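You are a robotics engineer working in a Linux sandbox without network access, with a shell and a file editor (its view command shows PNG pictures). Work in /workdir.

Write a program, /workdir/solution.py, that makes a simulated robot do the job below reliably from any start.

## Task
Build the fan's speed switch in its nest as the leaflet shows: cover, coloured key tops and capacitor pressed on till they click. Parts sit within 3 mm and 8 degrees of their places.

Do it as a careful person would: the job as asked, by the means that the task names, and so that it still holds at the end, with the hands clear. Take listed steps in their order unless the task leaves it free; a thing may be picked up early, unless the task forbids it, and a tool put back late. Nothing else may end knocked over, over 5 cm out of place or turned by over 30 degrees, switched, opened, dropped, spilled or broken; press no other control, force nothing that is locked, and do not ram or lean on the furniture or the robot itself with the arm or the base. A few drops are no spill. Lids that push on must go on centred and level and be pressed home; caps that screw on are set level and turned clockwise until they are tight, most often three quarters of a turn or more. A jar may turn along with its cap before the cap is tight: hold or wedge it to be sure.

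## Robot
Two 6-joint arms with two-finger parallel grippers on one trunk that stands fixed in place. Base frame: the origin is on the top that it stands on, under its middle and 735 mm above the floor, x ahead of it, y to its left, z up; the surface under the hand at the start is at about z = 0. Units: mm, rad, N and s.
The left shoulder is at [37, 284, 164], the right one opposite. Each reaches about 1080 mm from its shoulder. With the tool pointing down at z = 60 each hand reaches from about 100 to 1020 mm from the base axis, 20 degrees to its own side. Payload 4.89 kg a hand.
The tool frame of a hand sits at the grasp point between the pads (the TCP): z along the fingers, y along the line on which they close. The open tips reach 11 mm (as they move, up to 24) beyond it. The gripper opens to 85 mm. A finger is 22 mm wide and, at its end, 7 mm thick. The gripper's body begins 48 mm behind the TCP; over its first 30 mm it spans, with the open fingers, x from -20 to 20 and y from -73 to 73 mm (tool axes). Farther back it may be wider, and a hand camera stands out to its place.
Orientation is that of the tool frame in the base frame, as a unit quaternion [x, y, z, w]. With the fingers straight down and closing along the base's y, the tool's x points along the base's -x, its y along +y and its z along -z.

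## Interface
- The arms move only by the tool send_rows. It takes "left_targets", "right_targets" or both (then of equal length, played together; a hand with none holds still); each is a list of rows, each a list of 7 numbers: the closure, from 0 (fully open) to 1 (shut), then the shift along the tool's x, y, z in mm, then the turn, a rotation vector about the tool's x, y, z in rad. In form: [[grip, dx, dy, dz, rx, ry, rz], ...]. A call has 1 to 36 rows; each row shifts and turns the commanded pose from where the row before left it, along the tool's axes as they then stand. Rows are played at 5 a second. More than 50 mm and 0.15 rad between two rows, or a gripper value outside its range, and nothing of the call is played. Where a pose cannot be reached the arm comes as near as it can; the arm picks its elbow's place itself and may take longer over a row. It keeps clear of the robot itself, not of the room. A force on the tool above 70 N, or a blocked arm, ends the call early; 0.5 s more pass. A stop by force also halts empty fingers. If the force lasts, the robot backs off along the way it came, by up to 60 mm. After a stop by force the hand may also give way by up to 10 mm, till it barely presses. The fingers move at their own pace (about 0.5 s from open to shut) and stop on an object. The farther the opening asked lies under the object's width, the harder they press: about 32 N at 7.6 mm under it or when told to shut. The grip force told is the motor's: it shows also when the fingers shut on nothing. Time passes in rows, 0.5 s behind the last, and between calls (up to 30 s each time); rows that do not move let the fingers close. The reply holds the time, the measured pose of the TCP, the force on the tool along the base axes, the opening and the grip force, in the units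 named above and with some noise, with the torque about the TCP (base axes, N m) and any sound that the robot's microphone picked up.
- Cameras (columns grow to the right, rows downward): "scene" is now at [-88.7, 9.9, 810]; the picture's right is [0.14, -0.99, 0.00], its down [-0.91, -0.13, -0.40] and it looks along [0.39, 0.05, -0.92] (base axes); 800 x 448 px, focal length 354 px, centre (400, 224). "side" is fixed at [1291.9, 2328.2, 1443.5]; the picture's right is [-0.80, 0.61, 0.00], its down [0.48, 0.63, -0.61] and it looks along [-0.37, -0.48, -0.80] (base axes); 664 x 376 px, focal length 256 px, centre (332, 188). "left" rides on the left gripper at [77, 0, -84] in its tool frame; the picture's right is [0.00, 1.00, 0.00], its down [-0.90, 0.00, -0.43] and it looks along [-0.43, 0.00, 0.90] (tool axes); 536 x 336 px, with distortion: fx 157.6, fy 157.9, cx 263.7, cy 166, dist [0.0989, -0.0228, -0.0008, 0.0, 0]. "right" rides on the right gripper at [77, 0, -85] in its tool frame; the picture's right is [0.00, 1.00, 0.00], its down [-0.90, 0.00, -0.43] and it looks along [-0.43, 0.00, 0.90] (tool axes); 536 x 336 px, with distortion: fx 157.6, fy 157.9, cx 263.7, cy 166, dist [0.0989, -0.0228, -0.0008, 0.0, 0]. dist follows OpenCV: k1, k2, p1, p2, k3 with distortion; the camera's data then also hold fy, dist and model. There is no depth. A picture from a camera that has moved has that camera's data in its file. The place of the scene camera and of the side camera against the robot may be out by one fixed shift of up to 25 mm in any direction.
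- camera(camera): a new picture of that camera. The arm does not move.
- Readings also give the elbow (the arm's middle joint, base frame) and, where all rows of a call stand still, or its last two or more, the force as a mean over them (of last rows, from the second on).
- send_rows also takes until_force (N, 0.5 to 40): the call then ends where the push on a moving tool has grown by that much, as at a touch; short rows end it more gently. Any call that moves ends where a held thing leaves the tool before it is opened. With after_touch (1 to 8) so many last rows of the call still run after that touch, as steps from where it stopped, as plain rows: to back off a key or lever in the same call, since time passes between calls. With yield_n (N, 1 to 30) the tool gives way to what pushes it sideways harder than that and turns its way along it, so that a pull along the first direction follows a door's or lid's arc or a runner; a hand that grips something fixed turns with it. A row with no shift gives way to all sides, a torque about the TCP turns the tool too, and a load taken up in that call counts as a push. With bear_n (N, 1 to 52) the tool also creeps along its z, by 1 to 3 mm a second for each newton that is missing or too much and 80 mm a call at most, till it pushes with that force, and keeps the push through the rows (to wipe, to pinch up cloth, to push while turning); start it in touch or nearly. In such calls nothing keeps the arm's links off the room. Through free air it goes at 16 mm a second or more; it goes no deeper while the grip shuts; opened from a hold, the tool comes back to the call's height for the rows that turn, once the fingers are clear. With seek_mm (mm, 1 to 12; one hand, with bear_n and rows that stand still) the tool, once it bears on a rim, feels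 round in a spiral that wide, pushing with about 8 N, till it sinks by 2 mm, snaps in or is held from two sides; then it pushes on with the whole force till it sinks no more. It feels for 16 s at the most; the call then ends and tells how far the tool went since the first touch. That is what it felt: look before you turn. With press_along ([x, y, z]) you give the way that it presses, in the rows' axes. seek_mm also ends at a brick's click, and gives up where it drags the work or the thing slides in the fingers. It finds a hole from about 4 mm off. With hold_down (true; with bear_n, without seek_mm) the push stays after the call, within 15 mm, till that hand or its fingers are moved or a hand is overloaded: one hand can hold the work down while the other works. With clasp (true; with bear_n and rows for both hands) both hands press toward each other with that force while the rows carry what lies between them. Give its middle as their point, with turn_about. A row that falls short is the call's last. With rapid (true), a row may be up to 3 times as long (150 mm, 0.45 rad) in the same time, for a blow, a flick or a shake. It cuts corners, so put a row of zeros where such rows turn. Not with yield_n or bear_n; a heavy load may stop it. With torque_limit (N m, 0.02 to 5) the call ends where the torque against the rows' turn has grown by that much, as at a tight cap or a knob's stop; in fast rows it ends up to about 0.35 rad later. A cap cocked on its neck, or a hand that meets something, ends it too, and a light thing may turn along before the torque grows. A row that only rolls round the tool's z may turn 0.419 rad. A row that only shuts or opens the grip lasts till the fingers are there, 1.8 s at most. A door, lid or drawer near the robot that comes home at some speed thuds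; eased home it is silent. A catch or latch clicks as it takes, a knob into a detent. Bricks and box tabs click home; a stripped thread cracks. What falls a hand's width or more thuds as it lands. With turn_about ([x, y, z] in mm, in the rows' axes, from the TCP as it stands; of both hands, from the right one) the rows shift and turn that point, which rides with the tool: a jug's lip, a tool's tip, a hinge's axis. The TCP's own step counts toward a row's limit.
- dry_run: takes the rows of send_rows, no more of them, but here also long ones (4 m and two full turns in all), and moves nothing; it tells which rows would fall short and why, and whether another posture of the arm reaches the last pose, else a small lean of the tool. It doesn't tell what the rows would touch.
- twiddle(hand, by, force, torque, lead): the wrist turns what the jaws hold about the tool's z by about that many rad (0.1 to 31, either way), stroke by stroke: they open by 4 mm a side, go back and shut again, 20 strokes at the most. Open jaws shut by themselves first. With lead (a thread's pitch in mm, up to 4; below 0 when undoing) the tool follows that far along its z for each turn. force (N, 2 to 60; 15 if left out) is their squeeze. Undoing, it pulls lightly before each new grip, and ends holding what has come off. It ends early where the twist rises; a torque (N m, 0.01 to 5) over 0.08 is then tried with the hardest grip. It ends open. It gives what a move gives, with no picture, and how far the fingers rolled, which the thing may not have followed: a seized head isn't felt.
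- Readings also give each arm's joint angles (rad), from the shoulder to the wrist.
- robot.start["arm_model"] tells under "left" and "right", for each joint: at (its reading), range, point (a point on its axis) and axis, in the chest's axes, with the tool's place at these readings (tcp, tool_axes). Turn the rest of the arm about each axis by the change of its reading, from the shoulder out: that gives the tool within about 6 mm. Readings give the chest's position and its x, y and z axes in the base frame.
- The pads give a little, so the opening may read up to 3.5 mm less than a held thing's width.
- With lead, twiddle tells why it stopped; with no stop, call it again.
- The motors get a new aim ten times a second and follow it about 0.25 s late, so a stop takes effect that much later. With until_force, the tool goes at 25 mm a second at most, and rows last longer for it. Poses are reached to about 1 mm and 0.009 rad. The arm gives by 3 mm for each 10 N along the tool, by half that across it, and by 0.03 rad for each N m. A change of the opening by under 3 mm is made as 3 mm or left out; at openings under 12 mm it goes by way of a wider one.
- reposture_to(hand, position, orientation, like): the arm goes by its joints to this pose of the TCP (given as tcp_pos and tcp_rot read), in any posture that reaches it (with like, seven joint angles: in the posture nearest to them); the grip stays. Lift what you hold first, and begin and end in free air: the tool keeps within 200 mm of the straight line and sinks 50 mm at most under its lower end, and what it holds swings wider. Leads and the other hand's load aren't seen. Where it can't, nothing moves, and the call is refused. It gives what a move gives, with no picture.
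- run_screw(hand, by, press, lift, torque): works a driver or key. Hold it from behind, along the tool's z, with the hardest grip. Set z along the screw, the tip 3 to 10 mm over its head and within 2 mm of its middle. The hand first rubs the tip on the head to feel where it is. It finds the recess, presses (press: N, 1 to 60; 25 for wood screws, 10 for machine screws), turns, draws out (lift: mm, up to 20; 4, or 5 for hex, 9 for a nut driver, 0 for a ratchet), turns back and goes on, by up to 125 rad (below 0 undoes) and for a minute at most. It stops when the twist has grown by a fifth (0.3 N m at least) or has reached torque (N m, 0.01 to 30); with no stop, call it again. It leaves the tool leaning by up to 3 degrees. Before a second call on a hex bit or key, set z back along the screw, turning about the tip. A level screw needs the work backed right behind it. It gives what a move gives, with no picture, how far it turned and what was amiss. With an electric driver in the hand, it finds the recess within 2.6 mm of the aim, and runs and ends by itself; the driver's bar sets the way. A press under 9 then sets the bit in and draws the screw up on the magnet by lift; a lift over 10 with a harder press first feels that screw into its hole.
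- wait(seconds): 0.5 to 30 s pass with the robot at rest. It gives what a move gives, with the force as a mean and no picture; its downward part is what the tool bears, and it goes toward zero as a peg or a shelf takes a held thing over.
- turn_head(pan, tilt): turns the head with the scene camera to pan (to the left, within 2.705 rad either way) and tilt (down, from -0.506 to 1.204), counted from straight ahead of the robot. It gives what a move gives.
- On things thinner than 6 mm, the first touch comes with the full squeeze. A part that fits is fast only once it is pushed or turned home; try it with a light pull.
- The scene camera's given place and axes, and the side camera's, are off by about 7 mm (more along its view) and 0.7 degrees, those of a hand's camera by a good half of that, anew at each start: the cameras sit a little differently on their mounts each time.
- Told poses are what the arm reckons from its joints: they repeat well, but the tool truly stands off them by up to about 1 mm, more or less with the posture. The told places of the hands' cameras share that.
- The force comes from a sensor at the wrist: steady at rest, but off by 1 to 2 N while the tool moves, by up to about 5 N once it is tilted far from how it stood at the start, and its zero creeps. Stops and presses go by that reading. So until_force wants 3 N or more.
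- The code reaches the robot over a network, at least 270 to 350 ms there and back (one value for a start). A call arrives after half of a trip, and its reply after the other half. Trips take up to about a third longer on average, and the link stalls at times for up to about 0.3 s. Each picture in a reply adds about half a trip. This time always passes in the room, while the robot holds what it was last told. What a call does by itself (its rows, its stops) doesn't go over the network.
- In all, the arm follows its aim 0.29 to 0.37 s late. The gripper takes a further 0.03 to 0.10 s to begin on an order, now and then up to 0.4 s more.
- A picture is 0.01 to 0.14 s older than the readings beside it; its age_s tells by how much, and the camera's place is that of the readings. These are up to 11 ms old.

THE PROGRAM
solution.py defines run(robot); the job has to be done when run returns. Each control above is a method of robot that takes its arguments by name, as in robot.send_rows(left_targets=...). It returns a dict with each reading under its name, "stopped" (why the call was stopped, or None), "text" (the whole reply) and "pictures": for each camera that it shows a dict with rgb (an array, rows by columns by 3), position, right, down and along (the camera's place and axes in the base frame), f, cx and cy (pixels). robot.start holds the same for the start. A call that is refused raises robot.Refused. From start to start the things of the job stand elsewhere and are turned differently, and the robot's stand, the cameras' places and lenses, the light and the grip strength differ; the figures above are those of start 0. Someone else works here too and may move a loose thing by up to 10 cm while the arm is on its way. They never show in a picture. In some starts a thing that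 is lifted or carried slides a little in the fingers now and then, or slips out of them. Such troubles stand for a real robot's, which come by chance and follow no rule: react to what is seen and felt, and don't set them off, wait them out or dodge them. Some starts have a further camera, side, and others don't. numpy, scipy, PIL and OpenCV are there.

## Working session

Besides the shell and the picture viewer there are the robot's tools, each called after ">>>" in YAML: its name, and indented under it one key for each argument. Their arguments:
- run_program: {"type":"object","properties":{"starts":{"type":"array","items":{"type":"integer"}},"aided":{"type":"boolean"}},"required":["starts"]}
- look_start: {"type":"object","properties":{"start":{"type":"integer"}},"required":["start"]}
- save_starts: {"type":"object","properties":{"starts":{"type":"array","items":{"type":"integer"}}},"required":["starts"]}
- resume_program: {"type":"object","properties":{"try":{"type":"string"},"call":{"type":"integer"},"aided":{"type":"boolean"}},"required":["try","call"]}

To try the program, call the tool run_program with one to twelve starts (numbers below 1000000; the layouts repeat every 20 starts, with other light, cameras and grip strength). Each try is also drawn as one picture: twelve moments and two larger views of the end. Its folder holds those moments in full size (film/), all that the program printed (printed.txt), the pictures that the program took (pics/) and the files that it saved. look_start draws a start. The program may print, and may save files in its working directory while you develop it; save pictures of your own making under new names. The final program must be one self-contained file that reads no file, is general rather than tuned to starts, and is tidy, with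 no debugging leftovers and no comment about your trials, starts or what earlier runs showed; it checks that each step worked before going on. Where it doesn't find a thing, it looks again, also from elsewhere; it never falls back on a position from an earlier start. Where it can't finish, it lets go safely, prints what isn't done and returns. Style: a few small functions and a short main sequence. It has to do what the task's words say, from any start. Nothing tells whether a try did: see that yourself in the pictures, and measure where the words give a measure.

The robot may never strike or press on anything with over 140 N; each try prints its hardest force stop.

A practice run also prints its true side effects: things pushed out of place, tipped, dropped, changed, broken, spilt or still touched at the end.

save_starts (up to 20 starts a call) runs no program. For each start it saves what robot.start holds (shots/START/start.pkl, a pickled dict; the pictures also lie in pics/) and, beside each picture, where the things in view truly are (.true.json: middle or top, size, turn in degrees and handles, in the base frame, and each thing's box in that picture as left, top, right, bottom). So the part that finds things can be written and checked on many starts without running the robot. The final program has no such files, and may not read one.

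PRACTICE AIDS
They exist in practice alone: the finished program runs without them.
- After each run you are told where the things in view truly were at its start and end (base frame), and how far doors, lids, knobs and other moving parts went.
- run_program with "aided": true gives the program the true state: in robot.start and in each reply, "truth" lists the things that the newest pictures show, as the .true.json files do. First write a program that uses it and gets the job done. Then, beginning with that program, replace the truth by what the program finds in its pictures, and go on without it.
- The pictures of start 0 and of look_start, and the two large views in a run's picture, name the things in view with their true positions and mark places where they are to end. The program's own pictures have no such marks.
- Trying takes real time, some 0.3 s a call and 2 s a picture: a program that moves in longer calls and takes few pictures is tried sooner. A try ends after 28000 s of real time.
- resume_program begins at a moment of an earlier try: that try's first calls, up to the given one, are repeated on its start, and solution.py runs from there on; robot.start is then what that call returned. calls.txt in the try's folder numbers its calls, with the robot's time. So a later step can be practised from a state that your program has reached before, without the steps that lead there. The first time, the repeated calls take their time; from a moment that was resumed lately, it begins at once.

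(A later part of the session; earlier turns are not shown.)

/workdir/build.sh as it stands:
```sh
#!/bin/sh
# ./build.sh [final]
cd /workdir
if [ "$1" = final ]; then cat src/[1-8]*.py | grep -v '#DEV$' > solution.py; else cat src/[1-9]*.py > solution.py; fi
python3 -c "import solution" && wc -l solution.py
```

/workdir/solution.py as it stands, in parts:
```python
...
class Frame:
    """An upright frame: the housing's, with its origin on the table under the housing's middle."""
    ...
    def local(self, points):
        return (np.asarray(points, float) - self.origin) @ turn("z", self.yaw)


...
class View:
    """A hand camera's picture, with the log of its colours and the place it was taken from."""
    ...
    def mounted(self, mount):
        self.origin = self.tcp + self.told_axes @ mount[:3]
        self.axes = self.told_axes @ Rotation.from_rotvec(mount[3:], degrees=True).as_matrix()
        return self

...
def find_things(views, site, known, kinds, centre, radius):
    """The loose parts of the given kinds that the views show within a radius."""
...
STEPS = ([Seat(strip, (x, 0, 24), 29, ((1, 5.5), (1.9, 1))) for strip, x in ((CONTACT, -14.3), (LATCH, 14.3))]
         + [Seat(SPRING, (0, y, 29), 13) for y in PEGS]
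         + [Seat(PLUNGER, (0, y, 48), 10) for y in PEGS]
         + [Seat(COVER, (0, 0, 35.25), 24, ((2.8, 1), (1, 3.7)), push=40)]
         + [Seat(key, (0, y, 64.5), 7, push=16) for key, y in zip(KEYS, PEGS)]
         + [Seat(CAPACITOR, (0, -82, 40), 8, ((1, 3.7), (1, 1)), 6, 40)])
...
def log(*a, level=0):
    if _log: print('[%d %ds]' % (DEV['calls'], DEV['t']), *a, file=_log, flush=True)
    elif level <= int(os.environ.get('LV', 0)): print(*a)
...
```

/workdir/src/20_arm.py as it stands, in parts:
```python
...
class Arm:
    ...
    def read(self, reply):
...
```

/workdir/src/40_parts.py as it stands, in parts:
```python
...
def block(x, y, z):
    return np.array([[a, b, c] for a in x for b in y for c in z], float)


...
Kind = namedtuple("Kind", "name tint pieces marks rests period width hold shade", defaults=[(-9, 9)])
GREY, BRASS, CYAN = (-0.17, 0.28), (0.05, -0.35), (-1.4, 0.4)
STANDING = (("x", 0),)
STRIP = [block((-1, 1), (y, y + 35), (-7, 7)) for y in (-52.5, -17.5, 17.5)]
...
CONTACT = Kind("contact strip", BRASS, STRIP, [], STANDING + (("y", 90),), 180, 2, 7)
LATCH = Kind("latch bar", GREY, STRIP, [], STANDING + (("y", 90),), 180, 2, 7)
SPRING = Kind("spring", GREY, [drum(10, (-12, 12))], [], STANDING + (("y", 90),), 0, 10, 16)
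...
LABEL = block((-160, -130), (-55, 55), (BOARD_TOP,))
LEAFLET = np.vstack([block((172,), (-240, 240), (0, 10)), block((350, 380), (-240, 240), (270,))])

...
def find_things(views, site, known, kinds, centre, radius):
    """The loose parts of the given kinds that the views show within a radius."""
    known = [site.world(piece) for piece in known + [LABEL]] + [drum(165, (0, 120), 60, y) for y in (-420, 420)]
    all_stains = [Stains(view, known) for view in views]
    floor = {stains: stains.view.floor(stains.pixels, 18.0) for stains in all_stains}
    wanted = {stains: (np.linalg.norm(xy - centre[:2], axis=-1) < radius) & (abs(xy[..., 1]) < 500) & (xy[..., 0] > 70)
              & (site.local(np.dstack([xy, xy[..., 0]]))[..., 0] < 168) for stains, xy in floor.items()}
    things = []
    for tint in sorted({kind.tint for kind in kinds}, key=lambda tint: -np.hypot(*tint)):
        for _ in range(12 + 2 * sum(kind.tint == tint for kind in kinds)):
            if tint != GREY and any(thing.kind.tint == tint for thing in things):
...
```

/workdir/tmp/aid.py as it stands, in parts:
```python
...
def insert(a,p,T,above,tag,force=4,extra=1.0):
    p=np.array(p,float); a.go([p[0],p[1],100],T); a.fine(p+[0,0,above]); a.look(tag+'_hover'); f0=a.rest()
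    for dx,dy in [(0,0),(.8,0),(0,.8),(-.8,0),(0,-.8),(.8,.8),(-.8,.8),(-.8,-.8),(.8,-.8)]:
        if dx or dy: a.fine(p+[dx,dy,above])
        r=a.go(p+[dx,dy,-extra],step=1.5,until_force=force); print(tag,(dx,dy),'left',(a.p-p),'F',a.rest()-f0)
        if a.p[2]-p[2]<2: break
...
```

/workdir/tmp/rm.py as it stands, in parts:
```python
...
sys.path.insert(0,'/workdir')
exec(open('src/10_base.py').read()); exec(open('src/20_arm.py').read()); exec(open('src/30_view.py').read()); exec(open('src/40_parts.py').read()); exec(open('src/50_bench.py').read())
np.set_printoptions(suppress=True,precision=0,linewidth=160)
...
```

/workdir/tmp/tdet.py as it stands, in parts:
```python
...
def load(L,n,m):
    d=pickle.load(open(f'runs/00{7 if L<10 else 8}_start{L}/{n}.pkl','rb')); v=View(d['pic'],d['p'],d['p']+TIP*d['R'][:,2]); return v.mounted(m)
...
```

View /workdir/start0/pics/000_scene.png

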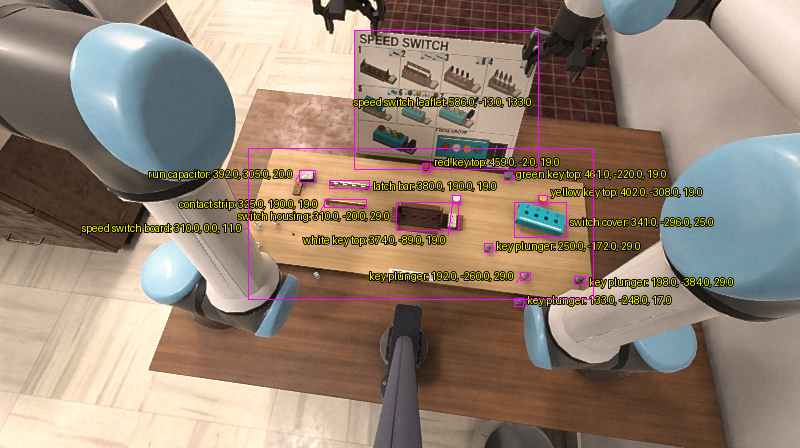

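```bash
cd /workdir; cat tmp/mont.py; grep -n "seed\|view\|survey\|latch\|contact" runs/021_start102/log.txt | cut -c1-200 | sed -n 1,90p
```

```text
import cv2,numpy as np,sys
# mont.py out cols scale [crop x0,y0,x1,y1|-] [rot] files...
out,cols,sc,crop,rot=sys.argv[1],int(sys.argv[2]),float(sys.argv[3]),sys.argv[4],int(sys.argv[5])
ims=[]
for f in sys.argv[6:]:
    im=cv2.imread(f)
    if crop!='-':
        x0,y0,x1,y1=map(int,crop.split(',')); im=im[y0:y1,x0:x1]
    if rot: im=im[::-1,::-1]
    im=cv2.resize(im,None,fx=sc,fy=sc,interpolation=cv2.INTER_CUBIC if sc>1 else cv2.INTER_AREA)
    cv2.putText(im,f.split('/')[-1][:-4],(3,14),0,0.5,(0,255,255),1)
    ims.append(im)
while len(ims)%cols: ims.append(ims[0]*0)
cv2.imwrite(out,np.vstack([np.hstack(ims[i:i+cols]) for i in range(0,len(ims),cols)]))
1:[8 13s]     view 1
2:[13 22s]     view 2
3:[16 25s]     view 3
4:[19 28s]     view 4
5:[22 31s]     view 5
6:[25 36s]     view 6
7:[28 39s]     view 7
8:[31 44s]     view 8
9:[34 48s]     view 9
10:[37 50s]     view 10
11:[40 53s]     view 11
13:[45 67s]     view 12
14:[50 76s]     view 13
15:[53 79s]     view 14
16:[56 82s]     view 15
17:[59 86s]     view 16
18:[62 91s]     view 17
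19:[65 93s]     view 18
20:[68 99s]     view 19
21:[71 102s]     view 20
22:[74 105s]     view 21
23:[77 108s]     view 22
25:[80 117s]     view 23
26:[83 120s]     view 24
27:[86 123s]     view 25
28:[89 126s]     view 26
29:[92 129s]     view 27
30:[96 135s]     view 28
31:[99 138s]     view 29
32:[102 141s]     view 30
33:[105 144s]     view 31
34:[108 147s]     view 32
35:[108 147s]     seed [ 337.3 -268.4] n 3 [('cover', 0, 0.97), ('cover', 180, 0.9), ('cover', 90, 0.84)] [ 345.9 -254.9   24.8] -1 d 0.84 L 0.05
36:[108 147s]     seed [ 294.3 -268.7] n 3 [('yellow', 0, 0.95), ('yellow', 90, 0.88)] [ 294.3 -267.9   18.1] 0 d 0.75 L -0.10
37:[108 147s]     seed [451.2 -23.6] n 3 [('red ke', 0, 0.96), ('red ke', 90, 0.92)] [451.3 -21.7  18.1] 0 d 0.69 L -0.76
38:[108 147s]     seed [ 306.6 -390.1] n 3 [('green ', 0, 0.97), ('green ', 90, 0.91)] [ 306.3 -389.5   18.1] 0 d 0.87 L -0.12
39:[108 147s]     seed [324.4 186.6] n 3 [('contac', 0, 0.91), ('contac', 90, 0.69)] [325.5 189.7  18.6] 0 d 1.03 L -0.48
40:[108 147s]     seed [ 130.6 -157. ] n 3 [('plunge', 0, 0.98), ('white ', 0, 0.9), ('white ', 90, 0.88)] [ 128.5 -164.6   16.6] 0 d 0.95 L 0.14
41:[108 147s]     seed [ 157.8 -328.5] n 3 [('plunge', 0, 0.96), ('spring', 0, 0.87), ('white ', 0, 0.82)] [ 160.5 -321.4   28.6] 0 d 0.84 L -0.08
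42:[108 147s]     seed [410.8 322.4] n 2 [('capaci', 90, 0.96), ('capaci', 180, 0.86), ('capaci', 90, 0.78)] [411.  322.6  19.6] 137 d 0.77 L -0.56
43:[108 147s]     seed [ 203.3 -253.3] n 3 [('plunge', 0, 0.96), ('spring', 0, 0.89), ('plunge', 102, 0.8)] [ 203.8 -248.3   28.6] 0 d 0.70 L -0.41
44:[108 147s]     seed [137.7 213.4] n 2 [('spring', 0, 0.97), ('plunge', 0, 0.85), ('white ', 90, 0.84)] [136.5 215.5  11.6] 0 d 0.93 L 0.13
45:[108 147s]     seed [ 372.9 -101.4] n 4 [('white ', 0, 0.95), ('white ', 90, 0.92), ('plunge', 102, 0.83)] [373.  -99.3  18.1] 0 d 0.75 L 0.08
46:[108 147s]     seed [ 250.5 -247.2] n 3 [('plunge', 0, 0.96), ('spring', 0, 0.9), ('plunge', 102, 0.83)] [ 248.6 -242.    28.6] 0 d 0.69 L -0.43
47:[108 147s]     seed [140.  329.8] n 2 [('spring', 90, 0.79), ('plunge', 102, 0.61), ('white ', 90, 0.46)] [135.6 331.5   4.6] 66 d 0.53 L -0.12
48:[108 147s]     seed [249.6 328.4] n 3 [('spring', 0, 0.96), ('plunge', 0, 0.83), ('spring', 90, 0.78)] [251.4 331.3  23.6] 0 d 0.58 L -0.19
49:[108 147s]     seed [135.  298.7] n 2 [('spring', 90, 0.85), ('spring', 0, 0.72), ('plunge', 102, 0.7)] [130.3 299.4   4.6] 131 d 0.53 L -0.04
50:[108 147s]     seed [379.8 171.7] n 4 [('latch ', 0, 0.65), ('spring', 90, 0.56), ('spring', 0, 0.53)] [380.  183.2  18.6] 0 d 0.49 L -0.29
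51:[108 147s]     seed [379.6 178.7] n 4 [('latch ', 0, 0.65), ('spring', 90, 0.56), ('spring', 0, 0.53)] [380.2 182.9  18.6] 0 d 0.49 L -0.30
52:[108 147s]     seed [379.6 191.6] n 4 [('latch ', 0, 0.65), ('spring', 90, 0.56), ('spring', 0, 0.52)] [380.2 182.2  18.6] 0 d 0.49 L -0.29
53:[108 147s]     seed [383.3 182.5] n 4 [('latch ', 0, 0.65), ('spring', 90, 0.56), ('spring', 0, 0.53)] [380.  182.7  18.6] 0 d 0.49 L -0.29
54:[108 147s]     seed [ 91.3 -15.9] n 3 [('spring', 90, 0.05), ('plunge', 102, -0.01), ('white ', 90, -0.04)] [ 83.8 -16.5   4.6] 6 d 0.15 L 0.11
55:[108 147s]     seed [ 339.7 -309.7] n 3 [('capaci', 90, 0.83), ('capaci', 180, 0.78), ('spring', 90, 0.6)] [ 343.6 -305.7   19.6] 336 d 0.41 L -0.58
56:[108 147s]     seed [381.  196.4] n 4 [('latch ', 0, 0.65), ('spring', 90, 0.56), ('spring', 0, 0.53)] [380.  182.4  18.6] 0 d 0.49 L -0.29
57:[108 147s]     seed [379.8 171.1] n 4 [('latch ', 0, 0.65), ('spring', 90, 0.56), ('spring', 0, 0.53)] [380.  183.   18.6] 0 d 0.49 L -0.29
58:[108 147s]     seed [148.9 362.4] n 2 [('spring', 0, -0.15), ('plunge', 0, -0.33), ('white ', 90, -0.5)] [144.1 383.6  11.6] 0 d 0.15 L -0.14
59:[108 147s]     seed [379.7 181.9] n 4 [('latch ', 0, 0.65), ('spring', 90, 0.56), ('spring', 0, 0.53)] [380.2 182.   18.6] 0 d 0.49 L -0.29
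60:[108 147s]     seed [ 329.4 -203.3] n 3 [('spring', 90, -0.19), ('plunge', 0, -0.32), ('plunge', 102, -0.36)] [ 329.4 -205.9   16.6] 129 d 0.13 L -0.40
61:[108 147s]     seed [107.6 141.5] n 3 [('spring', 90, 0.14), ('plunge', 102, 0.08), ('white ', 0, -0.12)] [ 99.7 120.3   4.6] 97 d 0.15 L -0.03
62:[108 147s]     seed [102.6 -90.3] n 3 [('spring', 90, -0.03), ('plunge', 102, -0.21), ('white ', 90, -0.3)] [ 96.2 -86.3   4.6] 96 d 0.13 L 0.05
63:[108 147s]     seed [148.2 136.4] n 3 [('spring', 0, -0.31), ('plunge', 102, -0.35), ('spring', 90, -0.37)] [147.4 147.3  11.6] 0 d 0.11 L -0.20
64:[108 147s]     seed [379.6 190.2] n 4 [('latch ', 0, 0.65), ('spring', 90, 0.56), ('spring', 0, 0.53)] [380.2 182.2  18.6] 0 d 0.49 L -0.29
65:[108 147s]     seed [ 148.8 -112.9] n 4 [('spring', 0, -0.43), ('latch ', 0, -0.45), ('white ', 90, -0.53)] [ 130.7 -107.4   11.6] 0 d 0.05 L 0.03
66:[108 147s] survey [('cover', 0, 346, -255), ('yellow', 0, 294, -268), ('red ke', 0, 451, -22), ('green ', 0, 306, -390), ('contac', 0, 326, 190), ('plunge', 0, 129, -165), ('plunge', 0, 161, -321),
67:[112 184s]     view 33
68:[115 186s]     view 34
69:[115 186s]     seed [326. 198.] n 2 [('yellow', 90, 0.35), ('yellow', 0, 0.17)] [324.7 213.9  21.7] 326 d 0.28 L -0.29
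70:[115 186s]     seed [324.  199.2] n 2 [('yellow', 90, 0.35), ('yellow', 0, 0.17)] [324.7 213.9  21.7] 326 d 0.28 L -0.29
71:[115 186s]     seed [326.3 200.3] n 2 [('yellow', 90, 0.35), ('yellow', 0, 0.17)] [324.7 213.7  21.7] 327 d 0.28 L -0.29
72:[115 186s]     seed [326.3 200.6] n 2 [('yellow', 90, 0.35), ('yellow', 0, 0.17)] [324.7 213.8  21.7] 326 d 0.28 L -0.29
73:[115 186s]     seed [326.3 199.7] n 2 [('contac', 0, 0.96), ('contac', 90, 0.68)] [324.8 188.8  19.2] 0 d 1.11 L -0.51
74:[115 186s]     seed [386.3 214.8] n 2 [('spring', 0, 0.45), ('latch ', 0, 0.42), ('spring', 90, 0.42)] [379.  225.1  24.2] 0 d 0.30 L -0.29
75:[115 186s]     seed [381.2 197.5] n 2 [('latch ', 0, 0.42), ('spring', 90, 0.42), ('plunge', 102, 0.21)] [381.5 189.9  19.2] 0 d 0.30 L -0.33
76:[115 186s]     seed [386.2 217.2] n 2 [('spring', 0, 0.45), ('latch ', 0, 0.42), ('spring', 90, 0.42)] [379.  225.1  24.2] 0 d 0.30 L -0.29
77:[115 186s]     seed [379.4 202. ] n 2 [('latch ', 0, 0.42), ('spring', 90, 0.42), ('plunge', 102, 0.21)] [381.5 189.6  19.2] 0 d 0.29 L -0.33
78:[115 186s]     seed [386.2 218.1] n 2 [('spring', 0, 0.46), ('spring', 90, 0.42), ('latch ', 0, 0.42)] [378.5 225.   24.2] 0 d 0.30 L -0.30
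79:[115 186s]     seed [383.  222.8] n 2 [('spring', 0, 0.45), ('latch ', 0, 0.43), ('spring', 90, 0.42)] [378.5 225.   24.2] 0 d 0.30 L -0.30
80:[115 186s]     seed [381.1 195.8] n 2 [('latch ', 0, 0.43), ('spring', 90, 0.41), ('plunge', 102, 0.21)] [381.5 189.2  19.2] 0 d 0.30 L -0.33
81:[115 186s]     seed [379.4 178. ] n 2 [('latch ', 0, 0.42), ('spring', 90, 0.11), ('spring', 0, 0.05)] [381.5 190.6  19.2] 0 d 0.29 L -0.33
82:[115 186s]     seed [386.2 215.7] n 2 [('spring', 0, 0.45), ('spring', 90, 0.43), ('latch ', 0, 0.42)] [378.9 225.1  24.2] 0 d 0.30 L -0.29
83:[115 186s] contact strip ('x', 0) [324.8 188.8  19.2] -0.2 l 0.96 ERR [-0.2 -1.2  0.2] tilt 0
85:[121 208s]     view 35
89:[129 226s]     view 36
90:[132 230s]     view 37
91:[135 233s]     view 38
92:[138 236s]     view 39
93:[141 239s]     view 40
94:[145 245s]     view 41
95:[148 248s]     view 42
96:[151 251s]     view 43
```

```bash
cd /workdir; cat > tmp/vv.py <<'E'
import sys,pickle,cv2,numpy as np
# vv.py out cols scale crop|- run:n run:n ...
out,cols,sc,crop=sys.argv[1],int(sys.argv[2]),float(sys.argv[3]),sys.argv[4]
ims=[]
for a in sys.argv[5:]:
    r,n=a.split(':'); v=pickle.load(open('/workdir/runs/%s/v%03d.pkl'%(r,int(n)),'rb'))
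    im=v[1]['rgb'][...,::-1].copy()
    if crop!='-':
        x0,y0,x1,y1=map(int,crop.split(',')); im=im[y0:y1,x0:x1]
    im=cv2.resize(im,None,fx=sc,fy=sc,interpolation=cv2.INTER_CUBIC if sc>1 else cv2.INTER_AREA)
    cv2.putText(im,a[-12:],(3,14),0,0.5,(0,255,255),1); ims.append(im)
while len(ims)%cols: ims.append(ims[0]*0)
cv2.imwrite(out,np.vstack([np.hstack(ims[i:i+cols]) for i in range(0,len(ims),cols)]))
E
python3 tmp/vv.py tmp/a.png 2 2.5 130,40,400,240 021_start102:33 021_start102:34 021_start107:33 021_start107:34 021_start100:33 021_start100:34
```

```text
(no output)
```

View /workdir/tmp/a.png

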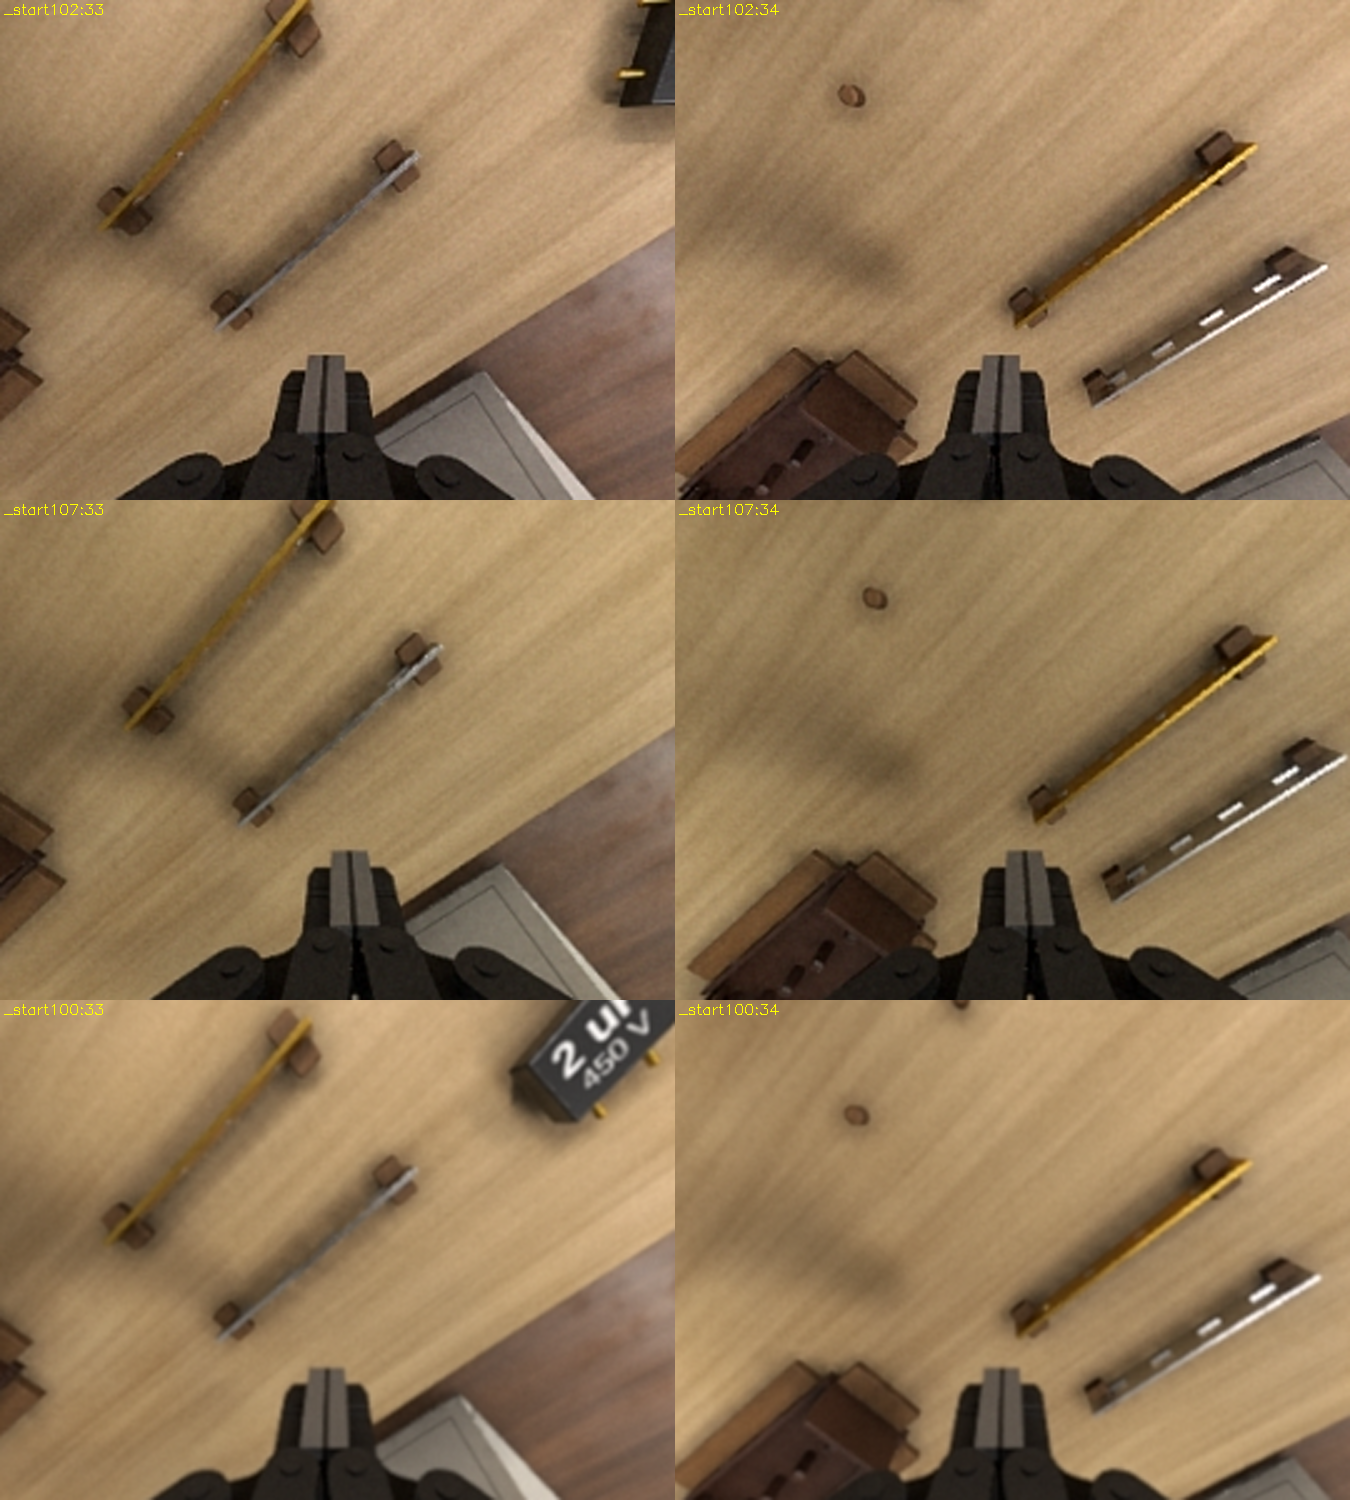

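```bash
cd /workdir; cat > tmp/replay.py <<'E'
import sys,re,pickle,glob,os; sys.path.insert(0,'/workdir')
import numpy as np
import solution as S
from multiprocessing import Pool
def load(d,n):
    name,pic,tcp,tip,mount,site,pose,truth=pickle.load(open('%s/v%03d.pkl'%(d,n),'rb'))[:8]
    return S.View(pic,tcp,tip).mounted(mount),site and S.Frame(*site),truth,name
def groups(d):
    G=[];cur=[];done=0;ready=0
    for l in open(d+'/log.txt'):
        x=l.split('] ',1)[1]
        if ' site ' in x: cur=[];ready+=1
        elif x.startswith('    view'): cur.append(int(x.split()[1]))
        elif x.startswith('  in hand'): cur=[]
        elif x.startswith('  seated'): done+=1
        elif cur and ready==2 and (x.startswith('    seed') or x.startswith('survey')):
            G.append((d,cur[-10:] if len(cur)>6 else cur[-2:],done)); cur=[]
    return G
def one(g):
    d,ns,done=g
    L=[load(d,n) for n in ns]; views=[l[0] for l in L]; site=L[-1][1]
    T=[]
    for l in L:
        for t in l[2] or []:
            if any(k in t['name'] for k in('board','leaflet','housing')): continue
            if not any(u['name']==t['name'] and np.linalg.norm(np.subtract(u['centre'],t['centre']))<3 for u in T): T.append(t)
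    built=list(S.HOUSING); wanted=list(S.KINDS)
    for seat in S.STEPS[:min(done,15)]:
        built+=[p+seat.centre for p in seat.kind.pieces]; wanted.remove(seat.kind)
    if len(ns)>2: centre,rad=site.origin,900
    else:
        centre=np.mean([v.origin for v in views],0); 
        base=np.array([60,420*(1 if L[0][3]=='left' else -1),0]); u=(centre-base)*[1,1,0]; centre=centre+25*u/np.linalg.norm(u); rad=75
    F=S.find_things(views,site,built,wanted,centre,rad+25)
    F=[f for f in F if np.linalg.norm((f.centre-centre)[:2])<rad]
    T=[t for t in T if not (abs(site.local(t['centre'])[0])<25 and -95<site.local(t['centre'])[1]<60)]
    out=[];stat=[]
    for t in T:
        c=[f for f in F if f.kind.name in t['name'] and np.linalg.norm((f.centre-t['centre'])[:2])<12]
        if c:
            f=c[0];F.remove(f);e=(f.centre-t['centre'])[:2]
            stat.append((f.kind.name[:6],len(ns)>2,f.likeness,np.linalg.norm(e)))
            if (t['tilt']>20)==f.upright and f.kind is not S.CAPACITOR: out.append('REST %s %s tilt %s'%(f.kind.name,f.rest,t['tilt']))
        elif np.linalg.norm((t['centre']-centre)[:2])<rad-35: out.append('MISS %s %s tilt %s'%(t['name'],np.round(t['centre']),t['tilt']))
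    for f in F: out.append('FALSE %s %s %s %.2f'%(f.kind.name,f.rest,site.local(f.centre).round(),f.likeness))
    return g,out,stat
if __name__=='__main__':
    G=[g for d in sys.argv[1:] for g in groups(d)]
    if os.environ.get('M'): G=[g for g in G if eval(os.environ['M'])]
    R=Pool(os.cpu_count()).map(one,G,1)
    n=0
    for g,out,_ in R:
        if out:
            n+=1
            if n<=int(os.environ.get('E',40)): print(g[0][5:],g[1][0],len(g[1]),g[2],out)
    print(len(G),'groups',n,'with faults')
    st=[s for r in R for s in r[2]]
    for k in sorted({s[:2] for s in st}):
        a=np.array([s[2:] for s in st if s[:2]==k]); print(k,len(a),'like min %.2f med %.2f  err med %.1f max %.1f'%(a[:,0].min(),np.median(a[:,0]),np.median(a[:,1]),a[:,1].max()))
E
nproc; time python3 tmp/replay.py runs/021_start* | cut -c1-220
```

```text
2
Still running in the background as job /tmp/bash_jobs.1000/d885dde90ac9 (pid 4674).
```

```bash
cat /tmp/bash_jobs.1000/d885dde90ac9/rc /tmp/bash_jobs.1000/d885dde90ac9/stdout /tmp/bash_jobs.1000/d885dde90ac9/stderr; ps aux | grep replay | head -5
```

```text
0
2
021_start101 23 10 0 ['MISS contact strip [375. 240.  19.] tilt 0', "FALSE contact strip ('x', 0) [ 15. 175.  19.] 0.82", "FALSE latch bar ('x', 0) [ 179. -129.    7.] 0.87", "FALSE capacitor ('x', 90) [ 180. -180.    8.
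021_start101 48 2 1 ['MISS latch bar [430. 240.  19.] tilt 0']
021_start101 50 10 1 ['MISS latch bar [430. 240.  19.] tilt 0', "FALSE spring ('x', 0) [ 69. 204.  24.] 0.74", "FALSE latch bar ('x', 0) [ 69. 205.  19.] 0.80"]
021_start101 60 2 1 ['MISS latch bar [430. 240.  19.] tilt 0']
021_start102 23 10 0 ['MISS latch bar [380. 190.  19.] tilt 0', "FALSE capacitor ('x', 90) [  34. -306.   20.] 0.83"]
021_start102 36 10 1 ['MISS latch bar [380. 190.  19.] tilt 0', "FALSE capacitor ('x', 90) [  35. -306.   20.] 0.84"]
021_start102 56 2 1 ['MISS latch bar [380. 190.  19.] tilt 0']
021_start102 58 10 1 ['MISS latch bar [380. 190.  19.] tilt 0']
021_start103 36 10 1 ['MISS latch bar [380. 190.  19.] tilt 0', "FALSE capacitor ('x', 90) [  76. -269.   20.] 0.85"]
021_start103 46 10 1 ["FALSE capacitor ('x', 90) [ 176. -118.    8.] 0.77"]
021_start103 56 2 1 ['MISS latch bar [380. 190.  19.] tilt 0']
021_start103 58 10 1 ['MISS latch bar [380. 190.  19.] tilt 0']
021_start104 23 10 0 ['MISS contact strip [375. 190.  19.] tilt 0', "FALSE contact strip ('x', 0) [ 15. 175.  19.] 0.74"]
021_start107 23 10 0 ["FALSE plunger ('y', 102) [ 179. -192.    7.] 0.84", "FALSE latch bar ('x', 0) [ 179. -115.    7.] 0.80", "FALSE spring ('y', 90) [180. 199.   5.] 0.75"]
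021_start107 48 2 1 ['MISS latch bar [430. 140.  19.] tilt 0']
021_start107 60 2 1 ['MISS latch bar [430. 140.  19.] tilt 0']
021_start107 62 10 1 ["FALSE latch bar ('x', 0) [192. 540.   7.] 0.80", "FALSE white key top ('x', 0) [127. 544.   6.] 0.83", "FALSE latch bar ('x', 0) [213. 552.   7.] 0.84"]
021_start107 72 2 1 ['MISS latch bar [430. 140.  19.] tilt 0']
021_start109 23 10 0 ["FALSE plunger ('y', 102) [ 180. -190.    7.] 0.84", "FALSE capacitor ('x', 90) [ 180. -101.    8.] 0.77", "FALSE spring ('y', 90) [181. 200.   5.] 0.85"]
021_start109 36 10 1 ["FALSE capacitor ('x', 90) [ 178. -188.    8.] 0.84", "FALSE spring ('y', 90) [181. 200.   5.] 0.87", "FALSE capacitor ('x', 90) [180. -91.   8.] 0.77", "FALSE capacitor ('x', 90) [ 178. -141.    8.
021_start109 105 10 16 ["FALSE capacitor ('x', 180) [ 16. -92.  25.] 0.74", "FALSE capacitor ('x', 180) [-21. -72.  25.] 0.72"]
021_start109 115 2 16 ["FALSE capacitor ('x', 90) [ 26. -83.  20.] 0.73"]
021_start109 129 10 16 ["FALSE capacitor ('x', 90) [184. 551.   8.] 0.74", "FALSE capacitor ('x', 90) [139. 551.   8.] 0.77"]
021_start110 23 10 0 ['MISS contact strip [375. 240.  19.] tilt 0', "FALSE contact strip ('x', 0) [ 14. 176.  19.] 0.80", "FALSE plunger ('y', 102) [180. 194.   7.] 0.86", "FALSE capacitor ('x', 90) [  79. -280.   20.] 0
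021_start110 36 10 1 ["FALSE capacitor ('x', 90) [ 179. -108.    8.] 0.74", "FALSE plunger ('y', 102) [180. 194.   7.] 0.88", "FALSE capacitor ('x', 90) [  79. -279.   20.] 0.85"]
021_start110 46 2 1 ['MISS latch bar [429. 240.  19.] tilt 0']
021_start110 48 10 1 ['MISS latch bar [429. 240.  19.] tilt 0', "FALSE spring ('x', 0) [ 69. 202.  24.] 0.74", "FALSE latch bar ('x', 0) [ 69. 205.  19.] 0.81", "FALSE capacitor ('x', 90) [ 178. -109.    8.] 0.78"]
021_start110 58 2 1 ['MISS latch bar [429. 240.  19.] tilt 0']
021_start110 70 2 1 ['MISS latch bar [429. 240.  19.] tilt 0']
021_start112 23 10 0 ["FALSE spring ('y', 90) [180. 179.   5.] 0.87"]
021_start112 45 2 4 ["FALSE spring ('y', 90) [156. 245.  17.] 0.82"]
021_start114 23 10 0 ['MISS contact strip [375. 240.  19.] tilt 0', "FALSE contact strip ('x', 0) [ 15. 173.  19.] 0.79"]
021_start115 23 10 0 ["FALSE spring ('y', 90) [180. 200.   5.] 0.89", "FALSE latch bar ('x', 0) [ 178. -152.    7.] 0.86"]
189 groups 33 with faults
('capaci', False) 12 like min 0.91 med 0.95  err med 3.0 max 4.6
('capaci', True) 29 like min 0.83 med 0.95  err med 4.4 max 6.8
('contac', False) 12 like min 0.93 med 0.95  err med 0.5 max 1.4
('contac', True) 8 like min 0.83 med 0.88  err med 0.7 max 7.0
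('cover', False) 5 like min 0.97 med 0.98  err med 0.4 max 0.7
('cover', True) 29 like min 0.93 med 0.96  err med 0.7 max 1.1
('green ', False) 11 like min 0.95 med 0.98  err med 0.4 max 0.6
('green ', True) 29 like min 0.96 med 0.97  err med 0.6 max 1.5
('latch ', False) 13 like min 0.73 med 0.76  err med 1.1 max 2.6
('latch ', True) 22 like min 0.73 med 0.80  err med 2.4 max 8.2
('plunge', False) 37 like min 0.94 med 0.98  err med 0.4 max 0.9
('plunge', True) 116 like min 0.80 med 0.97  err med 0.9 max 3.1
('red ke', False) 7 like min 0.98 med 0.99  err med 0.5 max 0.5
('red ke', True) 29 like min 0.94 med 0.97  err med 0.4 max 1.3
('spring', False) 65 like min 0.92 med 0.98  err med 0.6 max 1.2
('spring', True) 116 like min 0.73 med 0.95  err med 0.7 max 2.0
('white ', False) 8 like min 0.97 med 0.99  err med 0.5 max 0.8
('white ', True) 29 like min 0.92 med 0.96  err med 0.8 max 1.7
('yellow', False) 6 like min 0.98 med 0.99  err med 0.3 max 0.5
('yellow', True) 29 like min 0.94 med 0.97  err med 0.6 max 1.1

real	12m35.400s
user	24m40.799s
sys	0m6.808s
agent     4808  0.0  0.0   4320  2664 ?        S    00:01   0:00 grep replay
```

```bash
cd /workdir; python3 - <<'E'
import re
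p='src/40_parts.py'; s=open(p).read()
s=s.replace('''LATCH = Kind("latch bar", GREY, STRIP, [], STANDING + (("y", 90),), 180, 2, 7)''',
'''LATCH = Kind("latch bar", GREY, STRIP, [(piece, 0.3) for piece in STRIP] + [(piece[1::2], 1.2) for piece in STRIP],
             STANDING + (("y", 90),), 180, 2, 7)''')
s=s.replace('''known + [LABEL]]''','''known + [LABEL, LEAFLET_FOOT]]''')
s=s.replace('''LEAFLET = np.vstack([block((172,), (-240, 240), (0, 10)), block((350, 380), (-240, 240), (270,))])''',
'''LEAFLET_FOOT = block((172, 215), (-240, 240), (0, 10))
LEAFLET = np.vstack([LEAFLET_FOOT, block((350, 380), (-240, 240), (270,))])''')
open(p,'w').write(s)
E
./build.sh; time M='g[2]<=1 and len(g[1])==2' python3 tmp/replay.py runs/021_start{101,102,103,107,110,112} | cut -c1-220
```

```text
1088 solution.py
20 groups 0 with faults
('contac', False) 6 like min 0.93 med 0.96  err med 0.5 max 1.2
('latch ', False) 18 like min 0.76 med 0.87  err med 0.5 max 1.3
('red ke', False) 1 like min 0.99 med 0.99  err med 0.1 max 0.1
('spring', False) 1 like min 0.97 med 0.97  err med 1.0 max 1.0
real	0m16.512s
user	0m30.890s
sys	0m0.415s
```

```bash
cd /workdir; python3 tmp/vv.py tmp/a.png 2 1.4 - 021_start115:28 021_start115:29 021_start109:23 021_start109:28
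```

```text
(no output)
```

View /workdir/tmp/a.png

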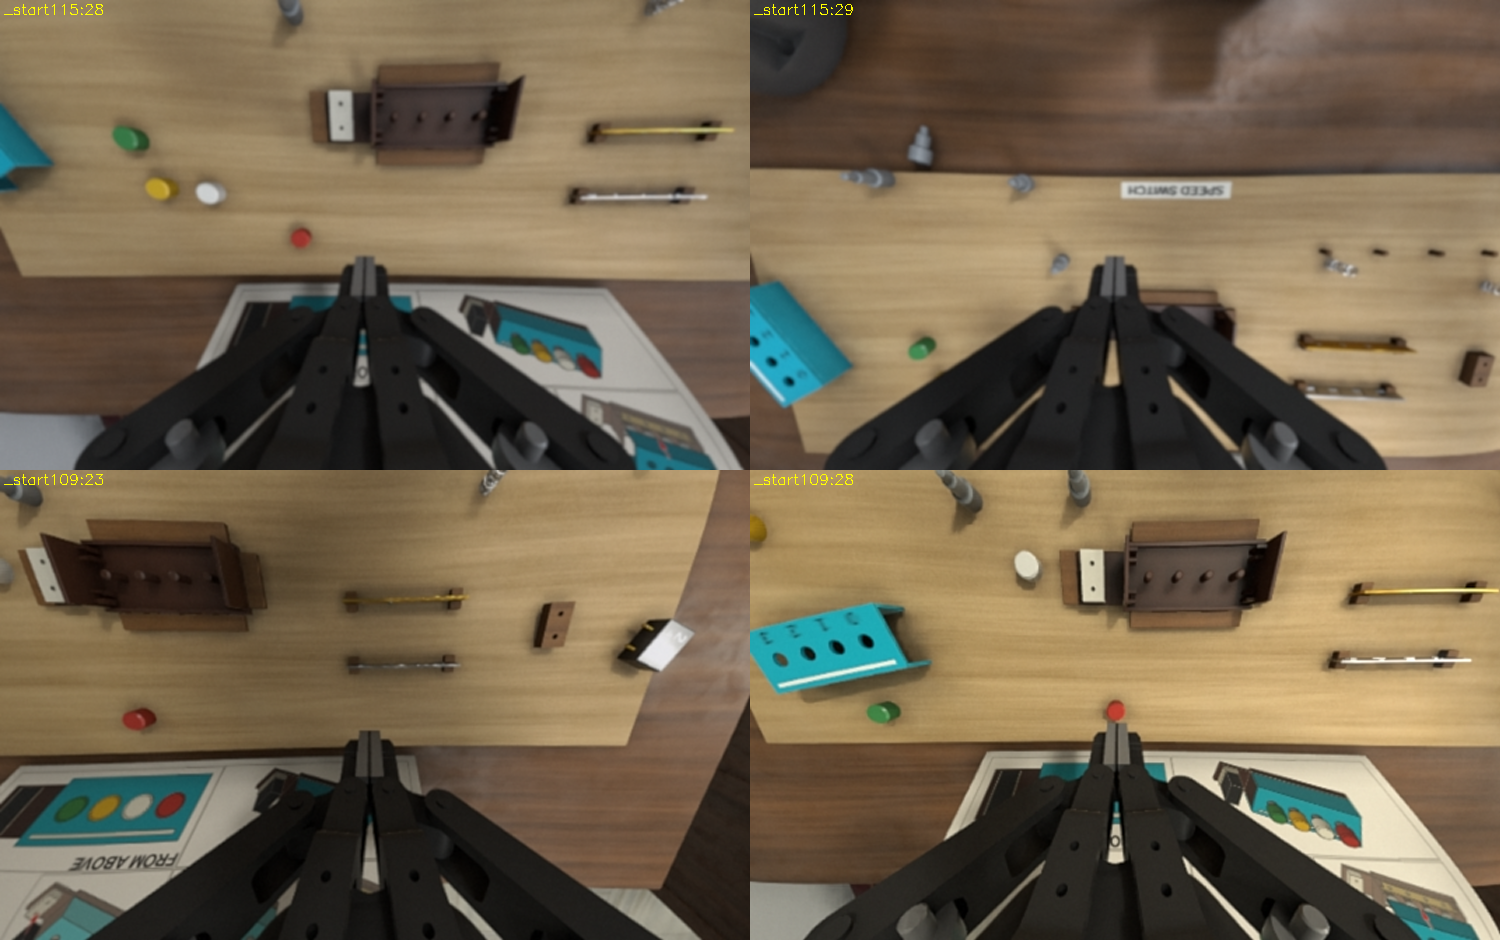

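```bash
cd /workdir; cat > tmp/moved.py <<'E'
import sys,pickle,glob,numpy as np
T0=pickle.load(open('/workdir/tmp/truth.pkl','rb'))
for d in sys.argv[1:]:
    lay=int(d.split('start')[1])%20; seen=[(t['name'],np.array(t['centre'])) for t in T0[lay]]; out=[]
    for f in sorted(glob.glob(d+'/v*.pkl')):
        v=pickle.load(open(f,'rb'))
        for t in v[7] or []:
            c=np.array(t['centre'])
            if 'housing' in t['name']: h=c
            if not any(n==t['name'] and np.linalg.norm(c-p)<5 for n,p in seen):
                seen.append((t['name'],c))
                H=[np.array(u['centre']) for u in T0[lay] if 'housing' in u['name']][0]
                if not(abs(c[0]-H[0])<25 and -75<c[1]-H[1]<80): out.append('v%s %s %s t%d'%(f[-7:-4],t['name'].split()[-1] if 'top' not in t['name'] else t['name'][:3],c.round().astype(int),t['tilt']))
    print(d[-3:],'; '.join(out))
E
python3 tmp/moved.py runs/021_start*
```

```text
100 v041 spring [211   1  24] t0; v064 plunger [212  -1  29] t0; v085 leaflet [597 -20 133] t0; v093 capacitor [411 363  20] t90; v096 capacitor [212  -2  20] t90
101 v036 leaflet [642  55 133] t0; v037 leaflet [655  50 133] t0; v083 spring [260  50  24] t0
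102 
103 
104 v054 spring [260  -1  24] t0; v062 spring [310 -20  99] t30
106 v050 spring [211 -51  24] t0; v058 plunger [210 -51  29] t0
107 v003 board [ 173    7 -261] t0; v036 leaflet [651 -41 133] t0; v037 leaflet [656 -43 133] t0
109 v052 leaflet [668 -37 133] t0; v074 plunger [261 -49  29] t0; v079 gre [ 501 -287   19] t0; v095 leaflet [679 -41 133] t0; v099 capacitor [263 -52  20] t90
110 
112 v045 leaflet [670 -56 133] t0; v066 plunger [260 -50  29] t0; v086 capacitor [263 -51  20] t90
114 v046 spring [261  49  24] t0
115 v042 leaflet [667 -36 133] t0; v049 spring [260 -50  24] t0; v065 plunger [260 -61  19] t102; v067 plunger [321 -69 100] t21
```

```bash
cd /workdir; for s in 104 115; do ./lg runs/021_start$s | tail -12; done
```

```text
[275 453s]     down [0. 0.] left [ 0.2 -0.4  0. ] F [-0.3  0.8  3. ]
[275 453s]   seated [ 0.2 -0.4  0. ] click False
[284 464s] spring ('x', 0) [224.7 253.8  23.7] 0.0 l 0.97 ERR [ 0.7 -0.2 -0.3] tilt 0
[294 483s]   gripped left [224.7 253.8  27.7] yaw -90 pitch 0 gap 10.1 open 24 F [-0.4 -0.6  0.1]
[296 486s]   in hand v59 off [0.2 0.9 0.6] yaw -124.0 tilt 0 gap 10.1
[298 493s]     down [0. 0.] left [-0.1 -0.  -0.2] F [0.1 0.4 1.5]
[298 493s]   seated [-0.1 -0.  -0.2] click False
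[307 504s] spring ('x', 0) [250.5 345.5  23.7] 0.0 l 0.98 ERR [ 0.5  0.5 -0.3] tilt 0
[308 504s]     no reach left [249.5 344.9  16. ] 30 15 ["left hand would fall short: row 4 (row 4: the arm would meet the robot's body; short by 23.0 mm and 0.0 rad; no c
[309 504s]     no reach left [250.8 346.5  16. ] -105 15 ["left hand would fall short: row 5 (row 5: the arm would meet the robot's body; short by 32.0 mm and 0.0 rad; no
[313 513s]   gripped left [249.4 345.2  16. ] yaw 15 pitch 15 gap 10.1 open 24 F [ 0.  -0.4  0.4]
[316 519s]   END latbar [14  1 24] constr [-15   1  24] keyspr [-50 -19  99] tilt 30 keyplu [ -63 -230   29] keyspr [  0 -11  29] keyplu [ -52 -283   29] keyspr [ 0 37 29
[350 582s]     no reach right [ 164.1 -292.1    9.9] -23 30 ["right hand would fall short: row 4, 5 (row 4: the arm would meet the robot's body; short by 7.0 mm and 0.175
[351 582s]     no reach right [ 180.9 -301.5   10.1] 142 45 ["right hand would fall short: row 6 (row 6: the arm would meet the robot's body; short by 66.0 mm and 0.0 rad
[352 582s]     no reach right [ 181.6 -302.1   10.4] 142 60 ["right hand would fall short: row 6 (row 6: the arm would meet the robot's body; short by 8.0 mm and 0.0 rad;
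[353 582s]     no reach right [ 182.3 -302.6   11.9] 142 60 ["right hand would fall short: row 6 (row 6: the arm would meet the robot's body; short by 11.0 mm and 0.0 rad
[354 582s]     no reach right [ 177.  -298.4    8.7] 142 45 ["right hand would fall short: row 6 (row 6: the arm would meet the robot's body; short by 60.0 mm and 0.0 rad
[355 582s]     no reach right [ 177.  -298.4   10.1] 142 45 ["right hand would fall short: row 6 (row 6: the arm would meet the robot's body; short by 58.0 mm and 0.0 rad
[360 596s]   gripped right [ 177.6 -299.    10.4] yaw 142 pitch 60 gap 5.9 open 40 F [-3.7  0.   3.1]
[361 596s]     no reach right [266.1 -59.   22.7] 122 67 ['right hand would fall short: row 4, 5 (row 4: the arm would meet the other arm; short by 7.0 mm and 0.017 rad; 
[365 603s]   set aside True [259.9 -53.2  21.7] yaw 92 pitch 60 at [ 0.1 -0.5  1.3] gap 5.9
[374 614s] plunger ('y', 102) [259.5 -60.9  18.4] 89.6 l 0.96 ERR [-0.5  0.1 -0.6] tilt 102
[379 624s]   gripped right [259.5 -71.8  23. ] yaw 90 pitch 67 gap 15.2 open 20 F [-0.7  2.   2.5]
[382 631s]   END latbar [15  0 25] constr [-14   0  25] keyspr [  0 -36  30] keyplu [ 1 36 49] keyspr [  0 -12  30] keyplu [-39 -19 101] tilt 21 keyspr [ 1 36 30] keyplu 
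```

```bash
cd /workdir; python3 - <<'E'
import pickle,numpy as np
s=pickle.load(open('shots/0/start.pkl','rb'))
m=s['arm_model']['left']
for k,v in m.items():
    if isinstance(v,(list,tuple)) and isinstance(v[0],dict):
        for j in v: print({a:(np.round(b,2).tolist() if not isinstance(b,str) else b) for a,b in j.items()})
    else: print(k,v)
E
W=200 ./lg runs/021_start109 | grep -v "no reach" | grep -A40 "^\[[0-9 s]*\] capacitor" | head -50
```

```text
at [0.16371, 0.21153, 0.0, 1.48213, 1.69419, 1.57062, 0.16371]
range [[-2.96706, 2.96706], [-1.65806, 1.95477], [0.0, 0.0], [0.03491, 2.86234], [-1.15192, 4.76475], [-2.96706, 2.96706], [-3.05433, 3.05433]]
point [[60.0, 420.0, 0.0], [37.5, 283.8, 0.0], [37.5, 283.8, 0.0], [146.9, 398.5, 415.6], [530.7, 335.1, 367.5], [510.0, 209.8, 367.5], [608.7, 193.5, 267.6]]
axis [[0.0, 0.0, -1.0], [0.1631, 0.9866, 0.0], [0.0, 0.0, 0.0], [0.1631, 0.9866, 0.0], [-0.1631, -0.9866, 0.0], [0.9866, -0.1631, 0.0005], [-0.0004, 0.0003, 1.0]]
slides [False, False, False, False, False, False, False]
tcp [608.8, 193.4, 125.5]
tool_axes [[-1.0, 0.0001, -0.0004], [0.0001, 1.0, -0.0003], [0.0004, -0.0003, -1.0]]
[562 997s] capacitor ('x', 90) [420.7 352.6  20.1] 152.2 l 0.93 ERR [2.7 3.6 0.1] tilt 90
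[567 1008s]   gripped left [418.6 348.6  23.1] yaw 62 pitch 60 gap 36.3 open 50 F [ 1.8  1.2 -1. ]
[569 1012s]   in hand v98 off [-0.8  0.4 -4.4] yaw -91.0 tilt 1 gap 36.1
[571 1017s]     down [0. 0.] left [-0.3 -0.2  8.6] F [0.8 0.4 0.8]
[573 1020s]     probe [ 361.  -134.7   41.6] F [ 0.1  1.3 10.4] T [16. 11. 15.]
[574 1022s]     down [0. 0.] left [-0.2 -0.   4.6] F [ 1.1 -0.4  2.1]
[576 1025s]     probe [ 361.4 -134.9   39.6] F [-1.9 -0.1 14.7] T [15. 16. 25.]
[578 1028s]     probe [ 361.8 -134.8   39.5] F [-4.6  0.2 11.8] T [31. 13. 24.]
   ...(5) [584 1039s]     probe [ 360.7 -134.9   39.7] F [ 0.8 -1.3 12.4] T [15.  5. 15.]
[602 1059s]   set aside True [264.5 -52.7  23.1] yaw -217 pitch 60 at [-0.1  0.9  2. ] gap 36.1
[611 1073s] capacitor ('x', 90) [261.8 -49.9  20.1] 234.4 l 0.95 ERR [-1.2  2.1  0.1] tilt 90
[616 1086s]   gripped left [265.4 -52.5  23.1] yaw -216 pitch 60 gap 36.1 open 50 F [ 0.2 -0.8  1.5]
[619 1097s]   in hand v101 off [-1.6  0.9 -5.1] yaw -91.0 tilt 1 gap 36.1
[621 1102s]     down [0. 0.] left [ 0.4 -0.4  7.3] F [ 0.8 -0.8  0.6]
[623 1105s]     probe [ 361.2 -134.8   42.7] F [-0.9  0.6 14.2] T [ 19. -11.   8.]
[625 1108s]     probe [ 361.6 -132.9   42.6] F [-1.6  2.3 14.4] T [ 26. -17.   5.]
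   ...(15) [651 1152s]     probe [ 361.  -130.9   40.4] F [0.3 0.1 8. ] T [27. 10. 10.]
[652 1154s]     down [0.  3.6] left [-0.1  3.3  4.7] F [ 1.3 -1.1  1.7]
[654 1157s]     probe [ 361.8 -130.7   39.8] F [-1.5  3.8 14. ] T [45. -3. 14.]
[656 1160s]     probe [ 362.6 -131.1   42.3] F [-0.3  3.6 20.2] T [ 33. -17.   8.]
   ...(5) [662 1170s]     probe [ 360.  -131.1   40. ] F [-1.1  2.4 14.6] T [35. -1.  9.]
[680 1190s]   set aside True [264.7 -52.5  22.7] yaw -217 pitch 60 at [-0.1  0.6  3.1] gap 36.1
[689 1204s] capacitor ('x', 90) [262.6 -50.9  20.1] 233.1 l 0.95 ERR [-1.4  2.1  0.1] tilt 90
[694 1217s]   gripped left [266.2 -53.6  23.1] yaw -217 pitch 60 gap 36.1 open 50 F [ 0.3 -0.4  0.8]
[697 1229s]   in hand v104 off [-1.5 -2.  -3.9] yaw -90.0 tilt 0 gap 36.1
[699 1233s]     down [0. 0.] left [-0.4 -0.6  5.3] F [0.2 0.  1. ]
[701 1237s]     probe [ 361.5 -134.1   40.5] F [-3.1  2.9 16.2] T [ 28. -24.   1.]
[703 1240s]     probe [ 361.7 -133.5   40.5] F [-2.4  2.4 16.1] T [ 20. -19.   5.]
   ...(15) [729 1284s]     probe [ 361.  -131.1   38.1] F [-0.6  1.1  9.6] T [15. -1.  3.]
[730 1285s]     down [0.  3.6] left [-0.1  3.   2.7] F [-1.   1.8 12. ]
[731 1286s]     press [ 361.1 -131.3   38.1] [-1.5  2.  14.8] False
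[732 1288s]     press [ 361.2 -131.4   38. ] [-1.9  0.1 17. ] False
   ...(4) [734 1290s]     press [ 361.4 -131.5   38.1] [-3.1  1.6 24.4] False
[735 1291s]   seated [0.1 3.  2.8] click False
[741 1303s]     press [ 361.4 -131.6   57. ] [ 0.7 -2.2  2.5] False
[742 1304s]     press [ 361.6 -132.2   56.5] [ 0.  -2.3  6.6] False
   ...(13) [753 1319s]     press [ 361.9 -133.1   56. ] [-4.1  2.3 43. ] False
[754 1320s]   pressed [ 0.4 -0.3  3.4] False
[870 1502s]   END latbar [ 14 -14  26] tilt 3 constr [-15 -15  26] tilt 3 keyplu [ 0 -2 50] tilt 3 keyplu [-1 22 49] tilt 3 keyplu [ -1 -26  51] tilt 3 keyplu [  0 -50  52] tilt 3 keytop [-1 23 64] ti
```

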